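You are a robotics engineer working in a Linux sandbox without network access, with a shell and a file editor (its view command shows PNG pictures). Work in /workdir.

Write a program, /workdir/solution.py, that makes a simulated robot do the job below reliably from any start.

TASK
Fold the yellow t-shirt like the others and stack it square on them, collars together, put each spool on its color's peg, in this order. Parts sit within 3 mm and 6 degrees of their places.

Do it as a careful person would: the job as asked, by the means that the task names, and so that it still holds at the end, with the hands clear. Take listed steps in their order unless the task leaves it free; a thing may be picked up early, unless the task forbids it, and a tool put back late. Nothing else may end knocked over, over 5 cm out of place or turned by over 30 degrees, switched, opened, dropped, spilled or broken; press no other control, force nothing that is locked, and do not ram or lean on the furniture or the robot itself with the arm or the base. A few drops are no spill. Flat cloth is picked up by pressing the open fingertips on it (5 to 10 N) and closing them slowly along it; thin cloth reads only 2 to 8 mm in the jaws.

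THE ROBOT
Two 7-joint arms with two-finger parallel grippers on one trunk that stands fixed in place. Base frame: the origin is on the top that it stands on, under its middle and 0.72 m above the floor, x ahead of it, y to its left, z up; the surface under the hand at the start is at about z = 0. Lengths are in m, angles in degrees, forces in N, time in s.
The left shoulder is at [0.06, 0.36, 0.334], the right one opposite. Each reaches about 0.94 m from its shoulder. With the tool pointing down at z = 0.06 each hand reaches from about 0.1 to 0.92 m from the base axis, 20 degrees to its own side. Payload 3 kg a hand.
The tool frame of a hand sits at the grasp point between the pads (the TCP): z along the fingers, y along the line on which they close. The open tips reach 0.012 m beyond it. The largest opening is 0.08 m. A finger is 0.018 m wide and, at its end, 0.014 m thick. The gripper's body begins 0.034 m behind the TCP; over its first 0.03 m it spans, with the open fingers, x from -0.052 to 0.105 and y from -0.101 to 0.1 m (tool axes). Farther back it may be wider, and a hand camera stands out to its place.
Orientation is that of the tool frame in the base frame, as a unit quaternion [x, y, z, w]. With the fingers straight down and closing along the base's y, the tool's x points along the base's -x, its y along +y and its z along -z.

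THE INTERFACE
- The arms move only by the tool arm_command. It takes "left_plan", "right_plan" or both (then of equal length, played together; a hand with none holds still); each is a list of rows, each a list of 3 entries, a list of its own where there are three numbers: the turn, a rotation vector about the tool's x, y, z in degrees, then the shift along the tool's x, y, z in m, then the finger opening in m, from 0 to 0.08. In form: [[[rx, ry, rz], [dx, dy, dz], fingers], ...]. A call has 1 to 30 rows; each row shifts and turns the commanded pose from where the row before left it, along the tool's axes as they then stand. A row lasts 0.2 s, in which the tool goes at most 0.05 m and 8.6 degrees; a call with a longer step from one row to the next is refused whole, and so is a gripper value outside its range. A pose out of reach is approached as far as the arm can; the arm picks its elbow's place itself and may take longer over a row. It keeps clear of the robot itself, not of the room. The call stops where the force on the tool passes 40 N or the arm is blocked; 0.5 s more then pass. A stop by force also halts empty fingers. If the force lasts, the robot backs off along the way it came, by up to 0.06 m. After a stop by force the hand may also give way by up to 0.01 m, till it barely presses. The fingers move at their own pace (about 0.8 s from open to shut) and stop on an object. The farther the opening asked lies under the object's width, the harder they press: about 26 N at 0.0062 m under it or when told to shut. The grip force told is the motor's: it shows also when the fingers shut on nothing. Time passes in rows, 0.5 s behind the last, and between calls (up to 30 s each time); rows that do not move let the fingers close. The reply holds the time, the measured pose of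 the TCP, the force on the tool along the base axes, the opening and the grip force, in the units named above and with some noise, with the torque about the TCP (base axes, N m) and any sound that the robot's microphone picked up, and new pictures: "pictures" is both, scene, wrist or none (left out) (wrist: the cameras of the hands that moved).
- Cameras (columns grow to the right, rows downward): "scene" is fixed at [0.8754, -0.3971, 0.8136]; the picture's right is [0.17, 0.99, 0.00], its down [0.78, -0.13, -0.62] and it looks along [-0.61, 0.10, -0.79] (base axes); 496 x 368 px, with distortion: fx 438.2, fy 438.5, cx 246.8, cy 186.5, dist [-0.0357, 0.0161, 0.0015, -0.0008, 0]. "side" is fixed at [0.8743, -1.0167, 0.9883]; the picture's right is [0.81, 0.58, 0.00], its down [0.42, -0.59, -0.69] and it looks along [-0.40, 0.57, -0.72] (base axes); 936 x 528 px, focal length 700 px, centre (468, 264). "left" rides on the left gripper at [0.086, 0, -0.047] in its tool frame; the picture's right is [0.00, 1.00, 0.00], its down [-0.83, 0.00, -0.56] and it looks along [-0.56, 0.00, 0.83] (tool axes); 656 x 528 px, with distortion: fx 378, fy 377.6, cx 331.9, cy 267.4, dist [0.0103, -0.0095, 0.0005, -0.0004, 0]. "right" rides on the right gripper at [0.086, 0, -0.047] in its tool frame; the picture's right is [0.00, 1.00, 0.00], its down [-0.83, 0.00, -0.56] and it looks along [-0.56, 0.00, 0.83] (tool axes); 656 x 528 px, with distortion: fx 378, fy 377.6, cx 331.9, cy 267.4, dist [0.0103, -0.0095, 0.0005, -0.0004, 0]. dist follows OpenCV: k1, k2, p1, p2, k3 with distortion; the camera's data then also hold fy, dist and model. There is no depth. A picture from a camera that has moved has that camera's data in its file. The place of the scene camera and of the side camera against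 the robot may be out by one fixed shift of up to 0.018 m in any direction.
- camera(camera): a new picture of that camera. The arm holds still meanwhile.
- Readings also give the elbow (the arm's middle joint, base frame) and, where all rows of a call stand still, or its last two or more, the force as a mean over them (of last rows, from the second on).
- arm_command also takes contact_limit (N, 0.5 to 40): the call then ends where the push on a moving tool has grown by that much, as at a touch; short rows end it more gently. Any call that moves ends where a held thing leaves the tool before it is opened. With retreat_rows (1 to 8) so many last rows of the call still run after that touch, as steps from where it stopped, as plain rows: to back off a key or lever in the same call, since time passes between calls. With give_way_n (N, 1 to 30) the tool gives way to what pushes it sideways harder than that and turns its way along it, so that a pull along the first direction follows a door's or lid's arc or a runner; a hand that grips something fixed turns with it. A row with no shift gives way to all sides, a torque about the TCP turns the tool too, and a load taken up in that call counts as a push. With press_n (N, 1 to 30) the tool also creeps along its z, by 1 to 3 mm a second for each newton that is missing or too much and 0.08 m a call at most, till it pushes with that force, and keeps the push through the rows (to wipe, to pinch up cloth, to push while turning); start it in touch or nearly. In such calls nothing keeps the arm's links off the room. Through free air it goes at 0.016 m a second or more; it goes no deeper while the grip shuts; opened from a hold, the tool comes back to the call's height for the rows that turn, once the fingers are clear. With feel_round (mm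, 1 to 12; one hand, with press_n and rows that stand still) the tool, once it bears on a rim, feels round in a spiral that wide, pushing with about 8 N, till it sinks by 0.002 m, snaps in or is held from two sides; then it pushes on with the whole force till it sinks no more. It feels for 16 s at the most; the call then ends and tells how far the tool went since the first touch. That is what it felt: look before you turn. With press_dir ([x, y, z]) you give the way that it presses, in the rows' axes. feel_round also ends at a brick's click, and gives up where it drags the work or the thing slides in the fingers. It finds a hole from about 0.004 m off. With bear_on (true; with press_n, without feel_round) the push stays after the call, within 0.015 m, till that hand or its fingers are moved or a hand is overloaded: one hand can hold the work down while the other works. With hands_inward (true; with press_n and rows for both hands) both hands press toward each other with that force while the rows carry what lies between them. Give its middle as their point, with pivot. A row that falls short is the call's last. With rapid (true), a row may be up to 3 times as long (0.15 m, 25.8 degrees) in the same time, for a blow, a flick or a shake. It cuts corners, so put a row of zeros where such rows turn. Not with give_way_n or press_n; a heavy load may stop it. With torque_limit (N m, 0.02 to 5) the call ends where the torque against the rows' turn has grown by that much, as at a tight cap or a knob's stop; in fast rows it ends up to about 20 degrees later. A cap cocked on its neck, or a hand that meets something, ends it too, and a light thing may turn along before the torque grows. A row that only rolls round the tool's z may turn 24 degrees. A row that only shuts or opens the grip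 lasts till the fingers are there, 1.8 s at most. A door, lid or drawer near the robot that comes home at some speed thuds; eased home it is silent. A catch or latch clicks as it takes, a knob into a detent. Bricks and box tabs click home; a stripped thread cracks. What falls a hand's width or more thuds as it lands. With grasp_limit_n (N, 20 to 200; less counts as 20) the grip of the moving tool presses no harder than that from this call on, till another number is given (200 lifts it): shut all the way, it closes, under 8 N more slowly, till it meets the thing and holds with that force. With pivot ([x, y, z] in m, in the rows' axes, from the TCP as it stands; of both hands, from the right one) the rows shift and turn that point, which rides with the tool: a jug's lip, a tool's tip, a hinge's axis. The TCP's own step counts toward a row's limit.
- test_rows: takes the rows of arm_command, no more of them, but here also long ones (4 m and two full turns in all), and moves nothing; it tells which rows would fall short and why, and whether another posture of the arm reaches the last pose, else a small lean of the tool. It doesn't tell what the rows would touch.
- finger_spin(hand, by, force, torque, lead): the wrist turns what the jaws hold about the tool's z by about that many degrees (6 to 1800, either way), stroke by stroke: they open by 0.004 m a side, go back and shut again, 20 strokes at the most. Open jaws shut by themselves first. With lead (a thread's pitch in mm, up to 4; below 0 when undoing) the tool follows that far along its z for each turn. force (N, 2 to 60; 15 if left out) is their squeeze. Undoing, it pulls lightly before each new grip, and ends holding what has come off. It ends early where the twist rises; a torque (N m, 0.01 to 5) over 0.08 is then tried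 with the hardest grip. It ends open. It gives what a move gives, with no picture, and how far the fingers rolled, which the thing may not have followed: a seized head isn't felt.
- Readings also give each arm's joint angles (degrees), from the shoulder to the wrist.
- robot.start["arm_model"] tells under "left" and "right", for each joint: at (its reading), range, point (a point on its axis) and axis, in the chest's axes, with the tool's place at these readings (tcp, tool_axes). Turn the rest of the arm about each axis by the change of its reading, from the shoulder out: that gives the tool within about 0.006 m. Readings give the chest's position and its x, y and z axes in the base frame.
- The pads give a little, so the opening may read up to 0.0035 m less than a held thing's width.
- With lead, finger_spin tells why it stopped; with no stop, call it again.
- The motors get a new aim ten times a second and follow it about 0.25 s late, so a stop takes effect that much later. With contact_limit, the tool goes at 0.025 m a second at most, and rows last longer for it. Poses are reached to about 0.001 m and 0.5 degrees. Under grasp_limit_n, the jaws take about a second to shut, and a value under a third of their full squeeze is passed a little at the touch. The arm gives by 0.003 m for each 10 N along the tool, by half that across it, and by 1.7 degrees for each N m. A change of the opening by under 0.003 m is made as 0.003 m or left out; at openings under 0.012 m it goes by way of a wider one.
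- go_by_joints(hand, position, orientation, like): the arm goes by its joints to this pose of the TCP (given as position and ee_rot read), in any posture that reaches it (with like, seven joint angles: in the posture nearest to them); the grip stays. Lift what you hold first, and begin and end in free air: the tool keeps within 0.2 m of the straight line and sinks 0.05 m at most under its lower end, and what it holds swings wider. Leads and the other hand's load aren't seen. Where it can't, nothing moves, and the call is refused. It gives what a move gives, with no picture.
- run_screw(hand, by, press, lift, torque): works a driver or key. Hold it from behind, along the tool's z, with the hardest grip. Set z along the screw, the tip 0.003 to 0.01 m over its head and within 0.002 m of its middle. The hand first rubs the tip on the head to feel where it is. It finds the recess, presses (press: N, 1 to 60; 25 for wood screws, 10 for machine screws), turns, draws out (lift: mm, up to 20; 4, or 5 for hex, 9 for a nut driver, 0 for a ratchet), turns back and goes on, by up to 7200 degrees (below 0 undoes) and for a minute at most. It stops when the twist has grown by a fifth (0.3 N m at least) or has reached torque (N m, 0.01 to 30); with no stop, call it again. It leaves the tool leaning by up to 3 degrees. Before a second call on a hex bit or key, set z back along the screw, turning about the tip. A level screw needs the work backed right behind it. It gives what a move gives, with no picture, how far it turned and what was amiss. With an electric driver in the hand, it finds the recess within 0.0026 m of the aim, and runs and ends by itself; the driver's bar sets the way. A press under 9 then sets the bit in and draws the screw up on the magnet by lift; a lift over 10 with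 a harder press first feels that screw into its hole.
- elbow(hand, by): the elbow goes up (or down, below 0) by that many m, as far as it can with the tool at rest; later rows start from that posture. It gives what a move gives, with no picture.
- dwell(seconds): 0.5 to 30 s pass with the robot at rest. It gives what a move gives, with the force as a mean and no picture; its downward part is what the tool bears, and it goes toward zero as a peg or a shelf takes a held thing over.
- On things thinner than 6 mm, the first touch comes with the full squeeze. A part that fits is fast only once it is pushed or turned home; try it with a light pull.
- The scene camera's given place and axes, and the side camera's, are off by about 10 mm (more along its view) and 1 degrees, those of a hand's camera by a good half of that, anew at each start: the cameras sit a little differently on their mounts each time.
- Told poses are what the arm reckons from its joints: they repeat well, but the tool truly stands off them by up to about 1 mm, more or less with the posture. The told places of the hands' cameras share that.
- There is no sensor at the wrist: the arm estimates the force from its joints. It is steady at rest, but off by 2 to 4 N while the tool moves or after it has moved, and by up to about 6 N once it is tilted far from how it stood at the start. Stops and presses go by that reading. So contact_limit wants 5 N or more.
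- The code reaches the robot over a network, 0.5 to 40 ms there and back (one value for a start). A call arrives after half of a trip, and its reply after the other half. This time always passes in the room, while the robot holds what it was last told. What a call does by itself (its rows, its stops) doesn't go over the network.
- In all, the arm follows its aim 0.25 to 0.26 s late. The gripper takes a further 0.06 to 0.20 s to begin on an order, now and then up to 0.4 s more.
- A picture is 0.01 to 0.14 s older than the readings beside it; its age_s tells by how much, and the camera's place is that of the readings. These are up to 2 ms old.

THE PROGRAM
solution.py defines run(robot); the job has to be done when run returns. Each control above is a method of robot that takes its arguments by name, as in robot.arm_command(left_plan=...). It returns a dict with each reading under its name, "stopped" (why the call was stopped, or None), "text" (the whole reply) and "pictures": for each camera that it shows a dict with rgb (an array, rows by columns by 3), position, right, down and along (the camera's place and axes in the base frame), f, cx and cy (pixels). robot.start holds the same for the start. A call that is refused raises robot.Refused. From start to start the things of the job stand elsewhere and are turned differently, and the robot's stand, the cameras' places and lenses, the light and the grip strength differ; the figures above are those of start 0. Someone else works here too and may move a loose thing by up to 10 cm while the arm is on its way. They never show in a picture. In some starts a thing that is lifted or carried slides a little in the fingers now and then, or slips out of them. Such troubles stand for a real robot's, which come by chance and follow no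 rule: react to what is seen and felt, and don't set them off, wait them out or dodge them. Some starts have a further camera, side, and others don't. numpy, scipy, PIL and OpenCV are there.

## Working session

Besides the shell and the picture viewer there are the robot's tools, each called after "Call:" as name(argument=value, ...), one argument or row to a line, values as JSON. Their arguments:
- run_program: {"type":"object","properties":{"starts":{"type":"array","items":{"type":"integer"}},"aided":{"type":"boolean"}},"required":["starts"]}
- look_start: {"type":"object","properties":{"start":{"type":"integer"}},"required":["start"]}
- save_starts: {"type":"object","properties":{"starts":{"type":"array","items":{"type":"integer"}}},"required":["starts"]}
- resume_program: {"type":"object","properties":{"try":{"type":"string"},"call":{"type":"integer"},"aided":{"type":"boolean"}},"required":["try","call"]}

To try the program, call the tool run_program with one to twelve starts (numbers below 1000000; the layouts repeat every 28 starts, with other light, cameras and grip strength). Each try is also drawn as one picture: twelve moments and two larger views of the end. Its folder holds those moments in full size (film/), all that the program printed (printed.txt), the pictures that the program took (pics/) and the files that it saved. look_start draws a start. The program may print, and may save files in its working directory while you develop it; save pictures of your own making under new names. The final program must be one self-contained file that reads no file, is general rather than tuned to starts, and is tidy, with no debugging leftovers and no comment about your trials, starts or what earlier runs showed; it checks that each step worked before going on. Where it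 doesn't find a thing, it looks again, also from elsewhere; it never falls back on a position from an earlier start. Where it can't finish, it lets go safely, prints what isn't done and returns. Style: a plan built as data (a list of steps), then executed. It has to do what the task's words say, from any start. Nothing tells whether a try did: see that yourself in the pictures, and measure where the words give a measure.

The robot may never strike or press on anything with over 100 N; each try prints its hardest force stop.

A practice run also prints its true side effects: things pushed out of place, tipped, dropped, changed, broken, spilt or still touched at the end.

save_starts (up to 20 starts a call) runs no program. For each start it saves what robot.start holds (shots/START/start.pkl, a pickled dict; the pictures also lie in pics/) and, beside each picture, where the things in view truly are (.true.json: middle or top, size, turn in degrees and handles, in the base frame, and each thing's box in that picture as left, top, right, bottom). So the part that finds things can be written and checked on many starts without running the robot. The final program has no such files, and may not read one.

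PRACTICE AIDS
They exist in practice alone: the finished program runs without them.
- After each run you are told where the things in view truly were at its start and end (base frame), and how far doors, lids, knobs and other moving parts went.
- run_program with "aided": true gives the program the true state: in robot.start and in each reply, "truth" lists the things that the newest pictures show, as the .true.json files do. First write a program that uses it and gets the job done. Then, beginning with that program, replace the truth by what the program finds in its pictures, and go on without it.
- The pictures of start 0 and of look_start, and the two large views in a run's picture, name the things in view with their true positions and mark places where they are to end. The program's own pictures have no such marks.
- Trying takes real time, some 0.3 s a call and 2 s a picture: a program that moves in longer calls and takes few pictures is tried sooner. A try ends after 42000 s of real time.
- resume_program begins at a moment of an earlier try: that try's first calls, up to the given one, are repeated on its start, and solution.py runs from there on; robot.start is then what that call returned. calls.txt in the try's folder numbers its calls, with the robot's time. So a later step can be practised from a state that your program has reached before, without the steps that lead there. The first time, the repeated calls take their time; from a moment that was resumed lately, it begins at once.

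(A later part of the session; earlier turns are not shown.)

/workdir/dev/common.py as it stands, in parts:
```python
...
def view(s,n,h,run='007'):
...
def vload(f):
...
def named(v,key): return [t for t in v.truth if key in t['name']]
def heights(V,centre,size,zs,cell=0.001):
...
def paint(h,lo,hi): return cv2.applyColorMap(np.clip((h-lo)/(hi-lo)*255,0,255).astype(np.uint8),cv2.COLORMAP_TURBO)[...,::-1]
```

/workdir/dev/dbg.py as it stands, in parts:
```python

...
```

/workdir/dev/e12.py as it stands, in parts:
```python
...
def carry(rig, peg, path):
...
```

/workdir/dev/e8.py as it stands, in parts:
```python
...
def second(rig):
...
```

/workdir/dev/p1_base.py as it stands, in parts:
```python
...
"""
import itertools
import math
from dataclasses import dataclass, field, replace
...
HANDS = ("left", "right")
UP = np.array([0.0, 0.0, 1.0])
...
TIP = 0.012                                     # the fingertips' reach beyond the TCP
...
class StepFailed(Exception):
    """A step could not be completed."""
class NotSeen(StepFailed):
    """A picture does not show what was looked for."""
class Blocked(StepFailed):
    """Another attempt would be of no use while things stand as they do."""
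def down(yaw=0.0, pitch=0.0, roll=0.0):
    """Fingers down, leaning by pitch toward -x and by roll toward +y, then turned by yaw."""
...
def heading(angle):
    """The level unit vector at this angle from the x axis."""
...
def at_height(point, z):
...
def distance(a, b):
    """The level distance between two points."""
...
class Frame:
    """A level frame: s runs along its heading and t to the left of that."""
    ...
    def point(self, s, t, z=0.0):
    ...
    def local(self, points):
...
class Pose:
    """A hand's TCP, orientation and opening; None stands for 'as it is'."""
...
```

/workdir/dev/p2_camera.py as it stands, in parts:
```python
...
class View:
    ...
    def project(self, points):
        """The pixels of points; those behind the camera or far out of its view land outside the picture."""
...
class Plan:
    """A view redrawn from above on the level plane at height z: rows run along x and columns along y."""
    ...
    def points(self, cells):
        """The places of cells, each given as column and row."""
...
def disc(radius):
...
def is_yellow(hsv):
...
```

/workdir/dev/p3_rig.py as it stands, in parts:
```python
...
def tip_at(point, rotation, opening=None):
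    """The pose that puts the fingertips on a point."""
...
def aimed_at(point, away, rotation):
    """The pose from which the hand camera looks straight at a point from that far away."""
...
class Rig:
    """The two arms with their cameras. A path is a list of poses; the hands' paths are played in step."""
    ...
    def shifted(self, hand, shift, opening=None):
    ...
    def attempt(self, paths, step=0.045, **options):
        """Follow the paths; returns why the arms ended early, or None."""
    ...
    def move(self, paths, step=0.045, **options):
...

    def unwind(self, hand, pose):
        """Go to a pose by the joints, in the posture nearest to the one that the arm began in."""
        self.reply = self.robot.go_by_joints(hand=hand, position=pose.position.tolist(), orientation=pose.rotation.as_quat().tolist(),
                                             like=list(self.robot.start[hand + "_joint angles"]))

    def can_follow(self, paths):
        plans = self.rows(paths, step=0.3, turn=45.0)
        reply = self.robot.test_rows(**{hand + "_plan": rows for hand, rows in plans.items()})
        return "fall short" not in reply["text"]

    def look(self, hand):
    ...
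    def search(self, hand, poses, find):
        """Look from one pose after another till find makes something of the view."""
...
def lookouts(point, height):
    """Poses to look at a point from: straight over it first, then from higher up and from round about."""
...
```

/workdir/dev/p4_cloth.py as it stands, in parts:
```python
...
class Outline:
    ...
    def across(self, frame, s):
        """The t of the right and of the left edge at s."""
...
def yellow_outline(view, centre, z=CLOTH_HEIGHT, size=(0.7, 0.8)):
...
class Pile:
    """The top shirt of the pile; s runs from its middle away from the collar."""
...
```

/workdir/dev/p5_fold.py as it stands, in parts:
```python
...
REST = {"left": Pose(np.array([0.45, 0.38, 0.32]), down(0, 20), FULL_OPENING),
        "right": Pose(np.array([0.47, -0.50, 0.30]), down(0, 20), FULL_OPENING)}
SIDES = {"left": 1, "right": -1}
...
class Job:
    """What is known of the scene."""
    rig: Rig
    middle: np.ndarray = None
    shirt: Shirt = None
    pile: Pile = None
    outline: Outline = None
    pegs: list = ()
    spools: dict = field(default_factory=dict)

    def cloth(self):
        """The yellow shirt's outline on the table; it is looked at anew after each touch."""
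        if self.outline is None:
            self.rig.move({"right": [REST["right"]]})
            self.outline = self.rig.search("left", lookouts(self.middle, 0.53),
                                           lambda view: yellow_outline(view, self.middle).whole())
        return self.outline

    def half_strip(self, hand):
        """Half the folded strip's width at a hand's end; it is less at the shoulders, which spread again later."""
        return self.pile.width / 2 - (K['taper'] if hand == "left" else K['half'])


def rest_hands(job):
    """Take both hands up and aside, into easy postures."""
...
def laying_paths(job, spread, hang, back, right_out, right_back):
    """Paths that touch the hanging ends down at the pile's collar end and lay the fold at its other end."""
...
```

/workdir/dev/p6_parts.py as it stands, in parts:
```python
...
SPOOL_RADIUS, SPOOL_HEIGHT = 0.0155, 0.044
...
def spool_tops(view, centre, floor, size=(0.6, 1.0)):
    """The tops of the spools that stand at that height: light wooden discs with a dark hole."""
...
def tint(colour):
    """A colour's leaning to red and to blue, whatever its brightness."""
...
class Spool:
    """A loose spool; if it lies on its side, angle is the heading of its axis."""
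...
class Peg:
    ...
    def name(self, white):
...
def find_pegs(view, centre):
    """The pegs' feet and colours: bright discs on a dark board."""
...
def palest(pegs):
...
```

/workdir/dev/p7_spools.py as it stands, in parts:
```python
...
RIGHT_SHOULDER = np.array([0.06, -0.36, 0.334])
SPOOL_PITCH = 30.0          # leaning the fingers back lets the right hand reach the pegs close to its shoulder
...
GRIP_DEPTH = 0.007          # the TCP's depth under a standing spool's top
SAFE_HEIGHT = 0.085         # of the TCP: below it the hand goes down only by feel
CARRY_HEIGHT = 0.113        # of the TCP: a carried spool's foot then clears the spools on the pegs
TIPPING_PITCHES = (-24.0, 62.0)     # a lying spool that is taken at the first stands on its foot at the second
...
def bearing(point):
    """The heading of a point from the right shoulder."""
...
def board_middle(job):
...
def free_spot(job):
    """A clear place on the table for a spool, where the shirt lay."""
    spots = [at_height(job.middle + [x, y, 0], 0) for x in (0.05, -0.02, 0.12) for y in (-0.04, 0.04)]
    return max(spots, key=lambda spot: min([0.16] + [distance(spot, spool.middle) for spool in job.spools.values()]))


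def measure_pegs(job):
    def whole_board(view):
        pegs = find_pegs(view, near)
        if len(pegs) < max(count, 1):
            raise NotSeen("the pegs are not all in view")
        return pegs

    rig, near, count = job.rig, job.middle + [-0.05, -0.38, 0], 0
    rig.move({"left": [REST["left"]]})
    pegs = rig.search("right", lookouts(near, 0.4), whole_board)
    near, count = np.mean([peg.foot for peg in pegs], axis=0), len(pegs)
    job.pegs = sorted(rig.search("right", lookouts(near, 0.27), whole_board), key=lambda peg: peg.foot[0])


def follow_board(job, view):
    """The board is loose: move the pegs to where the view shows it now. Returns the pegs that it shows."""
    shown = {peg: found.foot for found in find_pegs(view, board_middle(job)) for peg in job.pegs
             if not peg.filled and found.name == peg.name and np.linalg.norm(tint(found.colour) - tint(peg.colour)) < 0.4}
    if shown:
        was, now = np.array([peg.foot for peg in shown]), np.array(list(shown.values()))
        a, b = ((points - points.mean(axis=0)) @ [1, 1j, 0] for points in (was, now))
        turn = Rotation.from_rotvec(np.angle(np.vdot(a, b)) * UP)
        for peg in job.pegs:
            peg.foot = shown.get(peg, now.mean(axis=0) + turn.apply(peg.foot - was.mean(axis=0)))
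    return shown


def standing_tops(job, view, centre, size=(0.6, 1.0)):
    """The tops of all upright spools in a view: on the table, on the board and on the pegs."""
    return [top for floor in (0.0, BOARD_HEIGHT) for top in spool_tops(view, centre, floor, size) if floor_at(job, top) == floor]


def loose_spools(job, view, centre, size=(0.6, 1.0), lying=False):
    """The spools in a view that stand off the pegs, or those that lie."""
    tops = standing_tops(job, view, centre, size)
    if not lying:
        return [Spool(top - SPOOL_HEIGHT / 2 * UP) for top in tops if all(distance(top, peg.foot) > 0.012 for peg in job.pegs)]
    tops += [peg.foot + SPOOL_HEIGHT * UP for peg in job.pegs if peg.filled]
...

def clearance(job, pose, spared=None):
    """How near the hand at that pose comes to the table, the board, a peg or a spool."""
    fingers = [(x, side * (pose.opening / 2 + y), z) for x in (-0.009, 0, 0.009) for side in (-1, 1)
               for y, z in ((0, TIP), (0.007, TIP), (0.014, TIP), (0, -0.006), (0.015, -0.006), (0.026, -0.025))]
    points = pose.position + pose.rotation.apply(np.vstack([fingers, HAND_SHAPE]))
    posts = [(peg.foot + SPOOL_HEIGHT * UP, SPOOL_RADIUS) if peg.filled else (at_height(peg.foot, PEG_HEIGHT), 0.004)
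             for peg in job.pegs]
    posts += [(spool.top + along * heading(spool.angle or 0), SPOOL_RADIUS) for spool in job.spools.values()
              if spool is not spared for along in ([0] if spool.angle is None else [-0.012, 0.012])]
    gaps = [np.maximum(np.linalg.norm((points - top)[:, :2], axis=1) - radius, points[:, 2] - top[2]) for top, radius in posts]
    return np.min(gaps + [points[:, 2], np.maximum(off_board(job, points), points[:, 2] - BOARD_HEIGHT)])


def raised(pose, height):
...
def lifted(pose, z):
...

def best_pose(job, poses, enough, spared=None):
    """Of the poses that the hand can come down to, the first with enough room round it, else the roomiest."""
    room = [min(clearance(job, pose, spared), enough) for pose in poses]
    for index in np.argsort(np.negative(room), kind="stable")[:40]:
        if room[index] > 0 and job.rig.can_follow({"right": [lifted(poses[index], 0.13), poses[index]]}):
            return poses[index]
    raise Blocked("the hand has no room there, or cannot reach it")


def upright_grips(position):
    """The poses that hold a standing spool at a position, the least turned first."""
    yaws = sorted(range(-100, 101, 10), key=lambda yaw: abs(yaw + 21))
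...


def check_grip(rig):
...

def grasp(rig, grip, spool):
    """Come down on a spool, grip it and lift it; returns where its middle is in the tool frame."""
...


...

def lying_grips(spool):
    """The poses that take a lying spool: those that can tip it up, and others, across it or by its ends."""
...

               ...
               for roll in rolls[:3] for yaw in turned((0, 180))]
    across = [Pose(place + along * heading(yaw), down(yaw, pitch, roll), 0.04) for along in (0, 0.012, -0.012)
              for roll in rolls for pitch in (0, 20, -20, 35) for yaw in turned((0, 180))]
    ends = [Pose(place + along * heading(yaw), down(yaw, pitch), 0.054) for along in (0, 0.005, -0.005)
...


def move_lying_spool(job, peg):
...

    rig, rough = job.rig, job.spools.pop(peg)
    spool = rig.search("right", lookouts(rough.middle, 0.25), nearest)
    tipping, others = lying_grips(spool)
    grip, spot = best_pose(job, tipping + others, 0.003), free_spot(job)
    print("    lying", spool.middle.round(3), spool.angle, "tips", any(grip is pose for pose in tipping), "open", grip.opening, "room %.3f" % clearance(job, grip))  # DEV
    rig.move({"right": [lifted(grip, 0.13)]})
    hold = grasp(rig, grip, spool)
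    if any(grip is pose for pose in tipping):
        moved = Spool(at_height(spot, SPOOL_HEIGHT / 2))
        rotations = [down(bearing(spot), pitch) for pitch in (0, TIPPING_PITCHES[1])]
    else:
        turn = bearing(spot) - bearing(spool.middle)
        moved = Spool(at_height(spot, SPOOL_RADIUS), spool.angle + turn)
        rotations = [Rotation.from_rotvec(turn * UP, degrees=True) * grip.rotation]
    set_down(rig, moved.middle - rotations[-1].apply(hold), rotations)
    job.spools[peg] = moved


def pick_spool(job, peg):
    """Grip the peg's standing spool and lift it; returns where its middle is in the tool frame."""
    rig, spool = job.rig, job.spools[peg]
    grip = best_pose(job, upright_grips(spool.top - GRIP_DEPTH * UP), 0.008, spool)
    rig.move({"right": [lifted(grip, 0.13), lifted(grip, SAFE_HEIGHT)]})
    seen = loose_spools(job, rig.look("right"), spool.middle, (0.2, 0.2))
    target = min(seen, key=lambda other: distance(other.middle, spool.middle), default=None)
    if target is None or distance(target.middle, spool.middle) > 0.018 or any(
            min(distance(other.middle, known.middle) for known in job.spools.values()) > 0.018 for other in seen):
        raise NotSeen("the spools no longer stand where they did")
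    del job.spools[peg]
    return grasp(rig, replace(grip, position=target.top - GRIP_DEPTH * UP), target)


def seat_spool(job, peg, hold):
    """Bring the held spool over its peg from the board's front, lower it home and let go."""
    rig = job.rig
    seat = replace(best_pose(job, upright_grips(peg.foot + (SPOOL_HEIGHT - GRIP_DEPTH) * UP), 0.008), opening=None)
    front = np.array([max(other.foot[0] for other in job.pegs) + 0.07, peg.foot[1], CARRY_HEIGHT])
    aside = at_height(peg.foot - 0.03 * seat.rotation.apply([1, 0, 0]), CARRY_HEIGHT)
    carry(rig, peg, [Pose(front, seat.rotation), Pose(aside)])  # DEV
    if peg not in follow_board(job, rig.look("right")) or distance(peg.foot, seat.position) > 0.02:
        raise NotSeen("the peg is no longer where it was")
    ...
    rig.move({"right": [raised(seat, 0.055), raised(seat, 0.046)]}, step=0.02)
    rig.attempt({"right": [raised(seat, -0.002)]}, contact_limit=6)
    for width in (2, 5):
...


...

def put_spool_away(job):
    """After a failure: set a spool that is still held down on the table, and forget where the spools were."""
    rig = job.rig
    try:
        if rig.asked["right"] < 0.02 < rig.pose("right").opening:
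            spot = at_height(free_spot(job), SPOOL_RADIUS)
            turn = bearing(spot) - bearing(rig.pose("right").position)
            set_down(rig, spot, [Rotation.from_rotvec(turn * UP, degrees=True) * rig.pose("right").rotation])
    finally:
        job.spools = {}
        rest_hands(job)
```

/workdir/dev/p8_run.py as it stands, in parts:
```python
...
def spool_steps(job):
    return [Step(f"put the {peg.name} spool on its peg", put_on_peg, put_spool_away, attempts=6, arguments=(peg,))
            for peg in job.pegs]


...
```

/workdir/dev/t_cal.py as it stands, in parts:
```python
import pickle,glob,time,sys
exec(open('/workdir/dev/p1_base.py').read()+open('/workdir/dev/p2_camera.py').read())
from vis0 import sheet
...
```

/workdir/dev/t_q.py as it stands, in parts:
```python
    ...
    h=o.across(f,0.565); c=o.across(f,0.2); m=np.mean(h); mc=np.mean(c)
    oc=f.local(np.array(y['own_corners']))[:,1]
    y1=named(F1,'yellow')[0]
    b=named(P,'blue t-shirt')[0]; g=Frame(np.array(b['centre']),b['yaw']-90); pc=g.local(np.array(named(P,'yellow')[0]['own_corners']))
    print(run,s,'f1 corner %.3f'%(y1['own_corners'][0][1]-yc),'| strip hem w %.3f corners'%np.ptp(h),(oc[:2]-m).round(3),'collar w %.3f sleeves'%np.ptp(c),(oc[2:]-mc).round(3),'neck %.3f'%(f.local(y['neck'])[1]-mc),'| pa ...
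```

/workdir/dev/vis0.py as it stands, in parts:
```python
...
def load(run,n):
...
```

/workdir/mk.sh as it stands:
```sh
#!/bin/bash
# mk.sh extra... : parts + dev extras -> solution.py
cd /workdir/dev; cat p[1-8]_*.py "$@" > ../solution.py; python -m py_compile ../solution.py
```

```bash
cd /workdir/dev; python - <<'E'
s=open('p7_spools.py').read()
def rep(a,b,n=1):
    global s
    assert s.count(a)==n,(a,s.count(a))
    s=s.replace(a,b)
def between(a,b,new):
    global s
    i=s.index(a); j=s.index(b,i); s=s[:i]+new+s[j:]

between('def measure_pegs(job):','def standing_tops','''def measure_pegs(job):
    """Find the pegs; look from one place after another till there is one for each spool in view."""
    def overview(view):
        pegs = find_pegs(view, beside)
        if not pegs:
            raise NotSeen("no peg is in view")
        return pegs, len(spool_tops(view, beside, 0.0))

    rig, beside = job.rig, job.middle + [-0.05, -0.38, 0]
    rig.move({"left": [REST["left"]]})
    pegs, spools = rig.search("right", lookouts(beside, 0.4), overview)
    centre = np.mean([peg.foot for peg in pegs], axis=0)
    for pose in lookouts(centre, 0.27):
        rig.attempt({"right": [pose]})
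        pegs = max(find_pegs(rig.look("right"), centre), pegs, key=len)
        if len(pegs) >= spools:
            break
    job.pegs = sorted(pegs, key=lambda peg: peg.foot[0])


def follow_board(job, view):
    """The board is loose: move the pegs to where the view shows it now. Returns the empty pegs that it shows."""
    found, shown = find_pegs(view, board_middle(job)), {}
    for peg in job.pegs:
        unlike = [np.linalg.norm(tint(other.colour) - tint(peg.colour)) for other in found]
        if not peg.filled and min(unlike, default=1) < 0.35:
            shown[peg] = found[np.argmin(unlike)].foot
    if shown:
        was, now = np.array([peg.foot for peg in shown]), np.array(list(shown.values()))
        a, b = ((points - points.mean(axis=0)) @ [1, 1j, 0] for points in (was, now))
        turn = Rotation.from_rotvec(np.angle(np.vdot(a, b)) * UP)
        for peg in job.pegs:
            peg.foot = shown.get(peg, now.mean(axis=0) + turn.apply(peg.foot - was.mean(axis=0)))
    return shown


''')
rep('''for x in (0.05, -0.02, 0.12) for y in (-0.04, 0.04)]''','''for x in (0.05, 0.12) for y in (-0.04, 0.04, 0.12)]''')
rep('''def clearance(job, pose, spared=None):
    """How near the hand at that pose comes to the table, the board, a peg or a spool."""''','''def clearance(job, pose, spools):
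    """How near the hand at that pose comes to the table, the board, a peg or one of the spools."""''')
rep('''SPOOL_RADIUS) for spool in job.spools.values()
              if spool is not spared for along in''','''SPOOL_RADIUS) for spool in spools
              for along in''')
between('def best_pose(','def upright_grips','''def alike(first, second):
    return (np.linalg.norm(first.position - second.position) < 0.008
            and (first.rotation.inv() * second.rotation).magnitude() < math.radians(17))


def best_pose(job, poses, enough):
    """Of the poses that the hand can come down to, the first with enough room round it, else the roomiest."""
    poses = [pose for pose in poses if not any(alike(pose, missed) for missed in job.missed_grips)]
    room = [min(clearance(job, pose, job.spools.values()), enough) for pose in poses]
    for index in np.argsort(np.negative(room), kind="stable")[:40]:
        if room[index] > 0 and job.rig.can_follow({"right": [lifted(poses[index], 0.13), poses[index]]}):
            return poses[index]
    raise Blocked("the hand has no room there, or cannot reach it")


''')
between('def grasp(','def lying_grips','''def grasp(job, grip, spool):
    """Come down on a spool, grip it and lift it; returns where its middle is in the tool frame."""
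    rig = job.rig
    trouble = (rig.attempt({"right": [lifted(grip, SAFE_HEIGHT)]})
               or rig.attempt({"right": [grip]}, contact_limit=10))
    if trouble:
        job.missed_grips.append(grip)
        raise StepFailed(trouble)
    rig.move({"right": [Pose(opening=grip.opening - 0.01), Pose(opening=0.0), Pose()]})
    check_grip(rig)
    hand = rig.pose("right")
    rig.move({"right": [Pose(at_height(hand.position, CARRY_HEIGHT))]}, step=0.03)
    return hand.rotation.inv().apply(spool.middle - hand.position) * [1, 0, 1]


def carry_to(rig, point, rotations):
    """Carry the held spool over a point, keeping well out from the shoulder, and turn it through the rotations."""
    here, height = rig.pose("right").position, CARRY_HEIGHT + 0.01
    outward = max(0.0, 0.35 - distance(here, RIGHT_SHOULDER)) * heading(bearing(here))
    path = [Pose(at_height(here, height)), Pose(at_height(here + outward, height))]
    rig.move({"right": path + [Pose(at_height(point, height), rotation) for rotation in rotations]}, step=0.03)
    check_grip(rig)


def set_down(rig, z):
    """Lower the held spool till it touches, the TCP to z at most; let it go and draw the hand back."""
    rig.attempt({"right": [Pose(at_height(rig.pose("right").position, z))]}, contact_limit=7)
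    hand = rig.pose("right")
    back = hand.position - 0.03 * hand.rotation.apply([0, 0, 1])
    rig.move({"right": [Pose(opening=hand.opening + 0.014), Pose(), Pose(), Pose(), Pose(back), Pose(back + 0.1 * UP),
                        Pose(rotation=down(0, SPOOL_PITCH))]}, step=0.03)


''')
rep('''    across = [Pose(place + along * heading(yaw), down(yaw, pitch, roll), 0.04) for along in (0, 0.012, -0.012)
''','''    across = [Pose(place + along * heading(yaw), down(yaw, pitch, roll), 0.04) for along in (0, 0.012, -0.012, 0.018, -0.018)
''')
between('''    rig, rough = job.rig, job.spools.pop(peg)''','def seat_spool','''    rig, rough = job.rig, job.spools.pop(peg)
    views = lookouts(rough.middle, 0.25)
    rig.unwind("right", views[0])
    spool = rig.search("right", views, nearest)
    tipping, others = lying_grips(spool)
    grip, spot = best_pose(job, tipping + others, 0.003), free_spot(job)
    print("    lying", spool.middle.round(3), spool.angle, "tips", any(grip is pose for pose in tipping), "open", grip.opening, "room %.3f" % clearance(job, grip, job.spools.values()))  # DEV
    rig.move({"right": [lifted(grip, 0.13)]})
    hold = grasp(job, grip, spool)
    if any(grip is pose for pose in tipping):
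        moved = Spool(at_height(spot, SPOOL_HEIGHT / 2))
        rotations = [down(bearing(spot), pitch) for pitch in (0, TIPPING_PITCHES[1])]
    else:
        turn = bearing(spot) - bearing(spool.middle)
        moved = Spool(at_height(spot, SPOOL_RADIUS), spool.angle + turn)
        rotations = [Rotation.from_rotvec(turn * UP, degrees=True) * grip.rotation]
    goal = moved.middle - rotations[-1].apply(hold)
    carry_to(rig, goal, rotations)
    set_down(rig, goal[2] - 0.003)
    job.spools[peg] = moved


def pick_spool(job, peg):
    """Grip the peg's standing spool and lift it; returns where its middle is in the tool frame."""
    rig, expected = job.rig, job.spools.pop(peg)
    grip = best_pose(job, upright_grips(expected.top - GRIP_DEPTH * UP), 0.008)
    rig.move({"right": [lifted(grip, 0.13), lifted(grip, SAFE_HEIGHT)]})
    seen = loose_spools(job, rig.look("right"), expected.middle, (0.2, 0.2))
    seen.sort(key=lambda spool: distance(spool.middle, expected.middle))
    if not seen or distance(seen[0].middle, expected.middle) > 0.018:
        raise NotSeen("the spool no longer stands where it did")
    grip.position = seen[0].top - GRIP_DEPTH * UP
    if clearance(job, grip, seen[1:]) < 0:
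        raise StepFailed("another spool has come in the way")
    return grasp(job, grip, seen[0])


''')
rep('''    carry(rig, peg, [Pose(front, seat.rotation), Pose(aside)])  # DEV
''','''    rig.move({"right": [Pose(front, seat.rotation), Pose(aside)]}, step=0.025)
''')
rep("rig.attempt({\"right\": [raised(seat, -0.002)]}, contact_limit=6)","rig.attempt({\"right\": [raised(seat, 0.003)]}, contact_limit=6)")
s=s[:s.index('def put_spool_away')]+'''def put_spool_away(job):
    """After a failure: set a spool that is still held down on the table, and forget where the spools were."""
    rig, spot, hand = job.rig, free_spot(job), job.rig.pose("right")
    job.spools = {}
    if rig.asked["right"] < 0.02 < hand.opening:
        turn = Rotation.from_rotvec((bearing(spot) - bearing(hand.position)) * UP, degrees=True)
        rig.attempt({"right": [Pose(at_height(hand.position, 0.18))]})
        rig.unwind("right", Pose(at_height(spot, 0.18), turn * hand.rotation))
        set_down(rig, SPOOL_RADIUS)
    rest_hands(job)
'''
open('p7_spools.py','w').write(s)

s=open('p3_rig.py').read()
between('    def unwind(','    def can_follow','''    def unwind(self, hand, pose):
        """Go to a pose by the joints if the arm can, in the posture nearest to the one that it began in."""
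        with contextlib.suppress(self.robot.Refused):
            self.reply = self.robot.go_by_joints(hand=hand, position=pose.position.tolist(),
                                                 orientation=pose.rotation.as_quat().tolist(),
                                                 like=list(self.robot.start[hand + "_joint angles"]))

''')
open('p3_rig.py','w').write(s)
s=open('p1_base.py').read()
rep('import itertools\n','import contextlib\nimport itertools\n')
open('p1_base.py','w').write(s)
s=open('p5_fold.py').read()
rep('''    spools: dict = field(default_factory=dict)
''','''    spools: dict = field(default_factory=dict)
    missed_grips: list = field(default_factory=list)
''')
open('p5_fold.py','w').write(s)
s=open('p8_run.py').read()
rep('''f"put the {peg.name} spool on its peg", put_on_peg, put_spool_away, attempts=6, arguments=(peg,))
            for peg in job.pegs]''','''f"put the {peg.name(palest(job.pegs))} spool on its peg", put_on_peg, put_spool_away,
                 attempts=6, arguments=(peg,)) for peg in job.pegs]''')
open('p8_run.py','w').write(s)
E
grep -n "\.name" p*.py; grep -n "^t=.*v2[0-3] " ../runs/019_start6/log.txt | cut -c1-150; awk '$2>140 && $2<180' ../runs/019_start6/calls.txt | tr '\n' ';'
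```

```text
p7_spools.py:152:    print("    survey", len(views), [(p.name[:2], s.middle.round(3).tolist(), s.angle) for p, s in job.spools.items() if s.angle is not None or s.middle[2] > 0.03], wanted - len(job.spools))  # DEV
p8_run.py:33:    return [Step(f"put the {peg.name(palest(job.pegs))} spool on its peg", put_on_peg, put_spool_away,
p8_run.py:46:            print(f"{step.name}, attempt {attempt}: {trouble}"[:130], "t=%.0f" % job.rig.reply["clock"])  # DEV
p8_run.py:50:            print(f"{step.name}, recovery: {trouble}")
p8_run.py:67:        print("Not done:", step.name)
43:t=135.6 v20 {} None | l [0.3729 0.2048 0.18  ] F=[3.  2.8 1.6] gap=0.0802 g=0 r [ 0.3774 -0.2076  0.1812] F=[ 2.1 -1.6  0.3] gap=0.0798 g=0
44:t=139.4 v20 {} None | l [0.3755 0.047  0.0916] F=[1.8 1.9 1.2] gap=0.0502 g=0 r [ 0.376  -0.0478  0.0914] F=[ 2.7 -1.5  0.9] gap=0.0498 g=0
45:t=140.3 v20 {} None | l [0.3754 0.0471 0.0217] F=[2.6 0.6 2.7] gap=0.0502 g=0 r [ 0.3772 -0.0483  0.0212] F=[ 0.9 -1.3  1. ] gap=0.0498 g=0
46:t=141.8 v20 {'press_n': 7.0} None | l [0.3759 0.0462 0.0198] F=[3.  1.6 4.6] gap=0.0498 g=0 r [ 0.3774 -0.047   0.0196] F=[ 0.7 -2.8  4.8] gap=0.04
47:t=143.3 v20 {'press_n': 7.0} None | l [0.376  0.0453 0.0197] F=[2.3 1.9 5.9] gap=0.0498 g=0 r [ 0.3774 -0.0468  0.0193] F=[ 1.6 -1.8  6.3] gap=0.04
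48:t=146.4 v20 {'press_n': 7.0} None | l [0.3759 0.0451 0.0196] F=[1.8 0.7 6.1] gap=0.0103 g=2 r [ 0.3782 -0.046   0.0192] F=[ 1.6 -1.   6.9] gap=0.01
49:t=147.9 v20 {} None | l [0.3758 0.0451 0.0212] F=[1.7 1.1 1.5] gap=0.0068 g=25 r [ 0.3775 -0.0461  0.0207] F=[ 1.3 -0.6  0.1] gap=0.0068 g=29
50:t=148.8 v20 {} None | l [0.3756 0.0446 0.0509] F=[ 1.5  1.3 -0.2] gap=0.0068 g=25 r [ 0.377  -0.0461  0.0505] F=[ 0.1 -0.9 -0.3] gap=0.0068 g=28
51:t=153.8 v20 {} None | l [0.28   0.0436 0.2891] F=[1.9 0.8 0.7] gap=0.0068 g=24 r [ 0.2801 -0.0476  0.2891] F=[ 1.2  0.6 -0.9] gap=0.0068 g=28
52:t=157.3 v20 {} None | l [0.355  0.3786 0.2892] F=[ 1.5 -0.5  2.2] gap=0.0068 g=25 r [0.3538 0.2877 0.2874] F=[ 2.5 -1.8  0.1] gap=0.0068 g=28
53:t=160.8 v20 {} None | l [0.5505 0.3762 0.069 ] F=[1.1 1.2 3.3] gap=0.0068 g=25 r [0.5489 0.2864 0.0691] F=[2.6 0.7 2.5] gap=0.0068 g=28
54:t=162.5 v20 {} None | l [0.5704 0.3765 0.1483] F=[2.  1.6 0.7] gap=0.0296 g=0 r [0.5683 0.2857 0.1479] F=[ 2.2  0.3 -0.4] gap=0.0296 g=0
55:t=164.6 v20 {} None | l [0.4907 0.5117 0.231 ] F=[ 0.8 -0.6  1.2] gap=0.0296 g=0 r [0.489  0.1522 0.2319] F=[2.  1.3 1.9] gap=0.0296 g=0
56:t=168.9 v20 {} None | r [ 0.4712 -0.4982  0.3002] F=[ 1.7 -1.5  0.4] gap=0.0802 g=0
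57:t=170.9 v20 {} None | l [0.5181 0.3306 0.3712] F=[ 2.2  3.5 -0.3] gap=0.0802 g=0
58:t=173.1 v21 {} None | l [0.4499 0.3801 0.3201] F=[1.4 0.8 1.5] gap=0.0802 g=0
59:t=175.1 v21 {} None | r [ 0.3574 -0.4406  0.2505] F=[ 0.7 -1.2  0.2] gap=0.0802 g=0
60:t=178.7 v22 {} None | r [ 0.5279 -0.4401  0.3806] F=[0.7 0.  1.2] gap=0.0802 g=0
61:t=181.8 v23 {} None | r [ 0.4749 -0.5879  0.277 ] F=[0.9 1.2 0.7] gap=0.0802 g=0
85 140.3 s arm_command;86 141.8 s arm_command;87 143.3 s arm_command;88 146.4 s arm_command;89 147.9 s arm_command;90 148.8 s arm_command;91 153.8 s arm_command;92 153.8 s test_rows;93 157.3 s arm_command;94 160.8 s arm_command;95 162.5 s arm_command;96 164.6 s arm_command;97 168.9 s arm_command;98 170.9 s arm_command;99 171.9 s dwell;100 171.9 s camera;101 173.1 s arm_command;102 175.1 s arm_command;103 176.2 s dwell;104 176.2 s camera;105 178.7 s arm_command;106 179.7 s dwell;107 179.7 s camera;
```

```bash
cd /workdir/dev; sed -i 's/(p.name\[:2\], s.middle/(p.name(palest(job.pegs))[:2], s.middle/' p7_spools.py; python - <<'E'
from common import *
v=pickle.load(open('/workdir/runs/019_start6/v020l.pkl','rb')); print(v['mount'].round(5).tolist())
E
cat > e14.py <<'E'
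K = dict(half=0.0, taper=0.004, inset=0.045, lean0=30, lean1=30, peel=0.10, drag=0.0, backs=(20, 35, 50, 0), deep=0.016, roll=-3)
def report(job, tag):
    rig, pile = job.rig, job.pile
    rig.attempt({"right": [REST["right"]]})
    for dy, roll in ((0, 0), (1, 30), (-1, -30)):
        rig.attempt({"left": [aimed_at(at_height(pile.frame.origin, .06), 0.3, down(0, 28, roll))]})
        rig.look("left")
    y = [t for t in rig.reply.get("truth") or rig.robot.camera(camera="left")["truth"] if "yellow" in t["name"]][0]
    print(tag, y["top_z"], pile.frame.local(y["centre"]).round(3), pile.frame.local(np.array(y["corners"])).round(3).tolist(), pile.frame.local(y["neck"]).round(3))
def setup(robot):
    job = Job(Rig(robot)); rig = job.rig
    rig.asked = dict.fromkeys(HANDS, 0.0); rig.mounts["left"] = np.array(MOUNT)
    job.pile = Pile(Frame(np.array([0.459, 0.333, 0]), -2.0), 0.22, 0.178, 0.042)
    return job
def retreat(job):
    job.rig.attempt({hand: [tip_at(job.pile.frame.point(0.03, side * 0.18, 0.22), down(-45 * side, 0))] for hand, side in SIDES.items()})
def pat(job, s):
    rig, pile = job.rig, job.pile
    rot = down(pile.frame.angle, 0)
    for opening in (0.07, 0.02):
      for t in ((-0.02, 0.02) if opening > .05 else (0,)):
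        rig.move({"left": [tip_at(pile.frame.point(s, t, 0.12), rot, opening), tip_at(pile.frame.point(s, t, 0.09), rot)]})
        print("pat", rig.attempt({"left": [tip_at(pile.frame.point(s, t, 0.045), rot)]}, contact_limit=6) is not None, rig.pose("left").position[2] - TIP)
        rig.move({"left": [Pose(), Pose(), tip_at(pile.frame.point(s, t, 0.12), rot)]})
def run(robot):
    job = setup(robot); rig, pile = job.rig, job.pile
    spread, hang = {"left": 0.044, "right": -0.046}, 0.222
    paths = laying_paths(job, spread, hang, 20, 30, 0)
    rig.move({hand: path[1:] for hand, path in paths.items()}, step=0.025)
    on = heading(pile.frame.angle)
    rig.move({hand: [Pose(opening=0.03), rig.shifted(hand, 0.045 * on - 0.004 * UP), rig.shifted(hand, 0.055 * on + 0.08 * UP)] for hand in HANDS}, step=0.015)
    retreat(job); report(job, "sweep")
    pat(job, 0.105); report(job, "pat")
E
```

```text
[-0.00316, 0.00356, 0.01093, 0.00171, 0.00097, 0.0001]
```

```bash
cd /workdir; sed -i '1i MOUNT = [-0.00316, 0.00356, 0.01093, 0.00171, 0.00097, 0.0001]' dev/e14.py; ./mk.sh dbg.py e14.py
```

```text
(no output)
```

Call:
resume_program(
  try="019_start6",
  call=93,
  aided=true,
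)

```text
start 6: the program ran to its end; ended at 204 s after 32 calls; force stops 0; side effects: none; picture: runs/020_start6/film.png
truly, at the start (base frame, m): yellow t-shirt middle [0.356, -0.055, 0.002], its own corners (two of the hem, then the upper outer ends) [[0.587, 0.112, 0.002], [0.588, -0.221, 0.002], [0.241, -0.307, 0.003], [0.241, 0.197, 0.003]], the middle of its top edge [0.153, -0.055, 0.002], 100% lying open; red darning spool middle [0.575, -0.46, 0.022], turned -130.0 degrees; green darning spool middle [0.458, -0.45, 0.022], turned -130.0 degrees; white darning spool middle [0.422, -0.385, 0.022], turned 105.0 degrees; blue darning spool middle [0.539, -0.327, 0.022], turned -28.0 degrees; orange darning spool middle [0.371, -0.312, 0.022], turned 102.0 degrees; purple darning spool middle [0.428, -0.515, 0.022], turned -59.0 degrees; spool peg board middle [0.28, -0.44, 0.029], turned 90.0 degrees
truly, at the end (base frame, m): yellow t-shirt middle [0.478, 0.332, 0.054], its own corners (two of the hem, then the upper outer ends) [[0.388, 0.308, 0.054], [0.375, 0.354, 0.047], [0.425, 0.295, 0.051], [0.443, 0.396, 0.057]], the middle of its top edge [0.371, 0.326, 0.044], 26% lying open; red darning spool middle [0.575, -0.46, 0.022], turned -130.0 degrees; green darning spool middle [0.458, -0.45, 0.022], turned -130.0 degrees; white darning spool middle [0.422, -0.385, 0.022], turned 105.0 degrees; blue darning spool middle [0.539, -0.327, 0.022], turned -28.0 degrees; orange darning spool middle [0.371, -0.312, 0.022], turned 102.0 degrees; purple darning spool middle [0.428, -0.515, 0.022], turned -59.0 degrees; folded blue t-shirt middle [0.459, 0.333, 0.031], turned 88.0 degrees; folded green t-shirt middle [0.461,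 0.344, 0.01], turned 86.0 degrees; spool peg board middle [0.28, -0.44, 0.029], turned 90.0 degrees
sweep 0.076 [ 0.017 -0.   ] [[-0.091, -0.083], [0.114, -0.082], [0.109, 0.086], [-0.082, 0.09]] [-0.092 -0.009]
pat True 0.052000000000000005
pat True 0.0518
pat True 0.0508
pat 0.077 [ 0.019 -0.   ] [[-0.081, -0.09], [0.117, -0.081], [0.111, 0.086], [-0.081, 0.089]] [-0.088 -0.01 ]
```

```bash
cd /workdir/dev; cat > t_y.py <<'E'
# t_y.py RUN_DIR... : for each triple of views: top view, side view, height map, profile
from common import *
rows=[]
for d in sys.argv[1:]:
    V=[vload(f) for f in sorted(glob.glob(f'/workdir/runs/{d}/v*l.pkl'))]
    for i in range(0,len(V),3):
        T=V[i:i+3]; b=named(T[0],'blue t-shirt')[0]; c=np.array(b['centre'])
        h=heights(T,c,(0.3,0.26),np.arange(0.036,0.092,0.002)); P=Plan(T[0],c,(0.3,0.26),0.06)
        m=cv2.erode(is_yellow(P.hsv).astype(np.uint8),disc(5))>0
        print(d,i,'pct',np.percentile(h[m],[5,25,50,75,95,99]).round(3))
        side=T[1].rgb; u,v=T[1].project(at_height(c,.05)).astype(int); side=cv2.resize(side[max(v-180,0):v+180,max(u-156,0):u+156],(260,300))
        rows.append(np.vstack([P.rgb,paint(h,.04,.085)*m[...,None],side]))
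cv2.imwrite('../pics/a.png',np.hstack(rows)[...,::-1])
E
python t_y.py 020_start6
```

```text
020_start6 0 pct [0.06  0.064 0.066 0.07  0.072 0.074]
020_start6 3 pct [0.058 0.062 0.066 0.07  0.074 0.074]
```

View /workdir/pics/a.png

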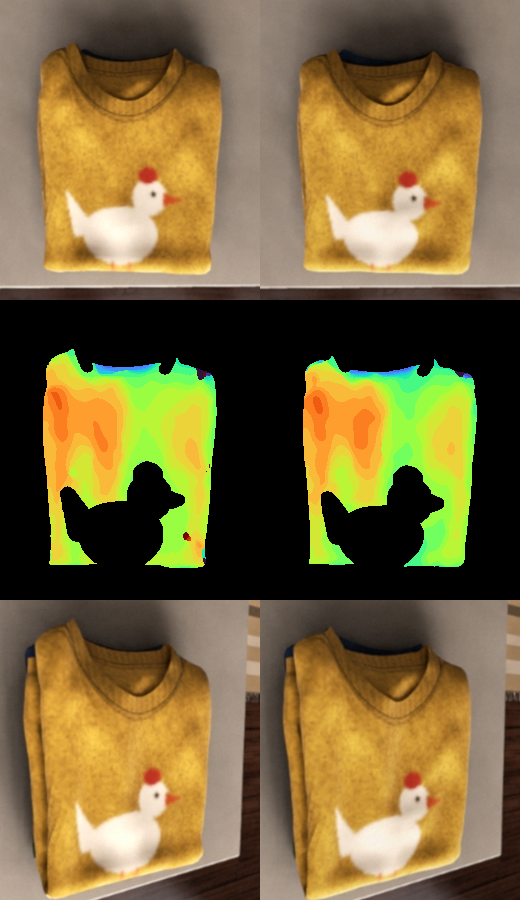

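```bash
cd /workdir/dev; cat > t_z.py <<'E'
from common import *
import re
np.set_printoptions(suppress=True,linewidth=200,precision=3)
ims=[]
for d in sorted(glob.glob('/workdir/runs/01[79]_start*')):
    txt=open(d+'/printed.txt').read(); thin=re.findall(r'thin \[.*, (.*)\]',txt); g=re.findall(r'gaps (\[.*?\])',txt)
    V=[vload(f) for f in sorted(glob.glob(d+'/v0[12]*l.pkl'))]
    V=[v for v in V if named(v,'yellow') and v.position[2]>.45 and named(v,'yellow')[0]['centre'][1]<.1]
    row=[]
    for v in V:
        y=named(v,'yellow')[0]
        if y['lies_open']>.9: continue
        try: o=yellow_outline(v,np.array(y['centre']))
        except NotSeen: continue
        f=Frame(np.array([0.142,0,0]),0); c=np.array(y['own_corners'])
        try: e=o.across(f,c[:2,0].min()-.142-.02); e2=o.across(f,.1); e3=o.across(f,.225)
        except NotSeen: continue
        row.append((y['lies_open'],c,e,e2,e3,y['neck'],v,y))
    if len(row)<2: continue
    a,b=row[0],row[-1]
    print(d[14:].ljust(12),'fold1: hem %.3f slv %.3f'%(a[2][1]-a[1][0,1],a[3][1]-a[1][3,1]),'| strip: hem f1 %.3f f2 %.3f'%(b[1][0,1]-b[2][0],b[2][1]-b[1][1,1]),'slv f1 %.3f f2 %.3f'%(b[1][3,1]-b[3][0],b[3][1]-b[1][2,1]),'w %.3f %.3f %.3f'%(np.ptp(b[3]),np.ptp(b[4]),np.ptp(b[2])),'neck %.3f'%(b[5][1]-np.mean(b[3])),thin,g)
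    if '019' in d:
        im=np.vstack([Plan(r[6],np.array([.365,r[7]['centre'][1]]),(.5,.32 if r is b else .42),.004,.0016).rgb[:,-200:] for r in(a,b)]).copy(); cv2.putText(im,d[23:]+(' thin' if thin else ''),(5,15),0,.5,(255,255,255),2); ims.append(im)
cv2.imwrite('../pics/a.png',np.vstack([np.hstack(ims[:6]),np.hstack(ims[6:])])[...,::-1])
E
python t_z.py
```

```text
017_start0   fold1: hem 0.081 slv 0.165 | strip: hem f1 0.035 f2 0.074 slv f1 0.150 f2 0.153 w 0.171 0.178 0.175 neck -0.014 [] ['[0.0065, 0.0063]']
017_start1   fold1: hem 0.085 slv 0.144 | strip: hem f1 0.057 f2 0.072 slv f1 0.144 f2 0.147 w 0.187 0.186 0.181 neck -0.012 [] ['[0.0069, 0.0073]']
017_start11  fold1: hem 0.092 slv 0.155 | strip: hem f1 0.058 f2 0.072 slv f1 0.146 f2 0.149 w 0.177 0.182 0.175 neck -0.016 [] ['[0.0076, 0.0059]']
017_start13  fold1: hem 0.082 slv 0.165 | strip: hem f1 0.062 f2 0.073 slv f1 0.141 f2 0.159 w 0.176 0.171 0.153 neck -0.014 ['0.0035', '0.0035', '0.0047', '0.0045'] ['[0.0063, 0.004]']
017_start18  fold1: hem 0.092 slv 0.133 | strip: hem f1 0.108 f2 0.056 slv f1 0.135 f2 0.099 w 0.147 0.110 0.123 neck -0.006 [] []
017_start2   fold1: hem 0.090 slv 0.163 | strip: hem f1 0.038 f2 0.062 slv f1 0.148 f2 0.147 w 0.179 0.185 0.178 neck -0.017 [] ['[0.0063, 0.0069]']
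017_start25  fold1: hem 0.079 slv 0.160 | strip: hem f1 0.058 f2 0.068 slv f1 0.140 f2 0.153 w 0.180 0.185 0.185 neck -0.011 [] ['[0.0067, 0.0067]']
017_start3   fold1: hem 0.084 slv 0.122 | strip: hem f1 0.064 f2 0.073 slv f1 0.135 f2 0.150 w 0.170 0.176 0.179 neck -0.012 [] ['[0.0065, 0.0076]']
017_start4   fold1: hem 0.082 slv 0.152 | strip: hem f1 0.030 f2 0.074 slv f1 0.137 f2 0.151 w 0.183 0.184 0.176 neck -0.012 [] ['[0.0066, 0.0064]']
017_start5   fold1: hem 0.096 slv 0.174 | strip: hem f1 0.048 f2 0.071 slv f1 0.151 f2 0.159 w 0.174 0.172 0.170 neck -0.009 ['0.0055'] ['[0.008, 0.0075]']
017_start8   fold1: hem 0.084 slv 0.147 | strip: hem f1 0.053 f2 0.063 slv f1 0.135 f2 0.148 w 0.188 0.192 0.192 neck -0.009 [] ['[0.0073, 0.0064]']
017_start9   fold1: hem 0.081 slv 0.121 | strip: hem f1 0.062 f2 0.078 slv f1 0.138 f2 0.162 w 0.169 0.174 0.153 neck -0.015 ['0.0043', '0.004'] ['[0.0066, 0.0043]']
019_start10  fold1: hem 0.088 slv 0.161 | strip: hem f1 0.053 f2 0.071 slv f1 0.141 f2 0.160 w 0.160 0.168 0.169 neck -0.016 [] ['[0.0064, 0.0066]']
019_start12  fold1: hem 0.085 slv 0.180 | strip: hem f1 0.065 f2 0.065 slv f1 0.107 f2 0.171 w 0.149 0.158 0.174 neck -0.003 ['0.0043', '0.0054'] ['[0.0061, 0.0061]']
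019_start15  fold1: hem 0.085 slv 0.175 | strip: hem f1 0.067 f2 0.065 slv f1 0.122 f2 0.163 w 0.153 0.165 0.175 neck -0.008 ['0.0044'] ['[0.0056, 0.0068]']
019_start17  fold1: hem 0.089 slv 0.164 | strip: hem f1 0.074 f2 0.075 slv f1 0.132 f2 0.163 w 0.165 0.170 0.154 neck -0.016 ['0.0046', '0.0038'] ['[0.0059, 0.0049]']
019_start19  fold1: hem 0.088 slv 0.174 | strip: hem f1 0.054 f2 0.069 slv f1 0.125 f2 0.164 w 0.154 0.165 0.179 neck -0.010 [] ['[0.0065, 0.0065]']
019_start21  fold1: hem 0.082 slv 0.124 | strip: hem f1 0.053 f2 0.064 slv f1 0.099 f2 0.161 w 0.145 0.151 0.168 neck -0.005 ['0.0048'] ['[0.0067, 0.0067]']
019_start22  fold1: hem 0.093 slv 0.177 | strip: hem f1 0.048 f2 0.071 slv f1 0.141 f2 0.164 w 0.165 0.168 0.166 neck -0.010 ['0.0052'] ['[0.0063, 0.0067]']
019_start23  fold1: hem 0.084 slv 0.152 | strip: hem f1 0.061 f2 0.070 slv f1 0.137 f2 0.163 w 0.162 0.171 0.172 neck -0.013 ['0.0048'] ['[0.007, 0.006]']
019_start26  fold1: hem 0.080 slv 0.171 | strip: hem f1 0.044 f2 0.065 slv f1 0.121 f2 0.167 w 0.149 0.158 0.168 neck -0.006 [] ['[0.0067, 0.0063]']
019_start27  fold1: hem 0.093 slv 0.171 | strip: hem f1 0.068 f2 0.066 slv f1 0.127 f2 0.164 w 0.159 0.169 0.171 neck -0.007 [] ['[0.007, 0.0067]']
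019_start6   fold1: hem 0.086 slv 0.171 | strip: hem f1 0.056 f2 0.072 slv f1 0.136 f2 0.158 w 0.163 0.170 0.168 neck -0.009 [] ['[0.0068, 0.0068]']
019_start7   fold1: hem 0.091 slv 0.169 | strip: hem f1 0.065 f2 0.065 slv f1 0.128 f2 0.164 w 0.156 0.166 0.175 neck -0.010 [] ['[0.006, 0.0064]']
```

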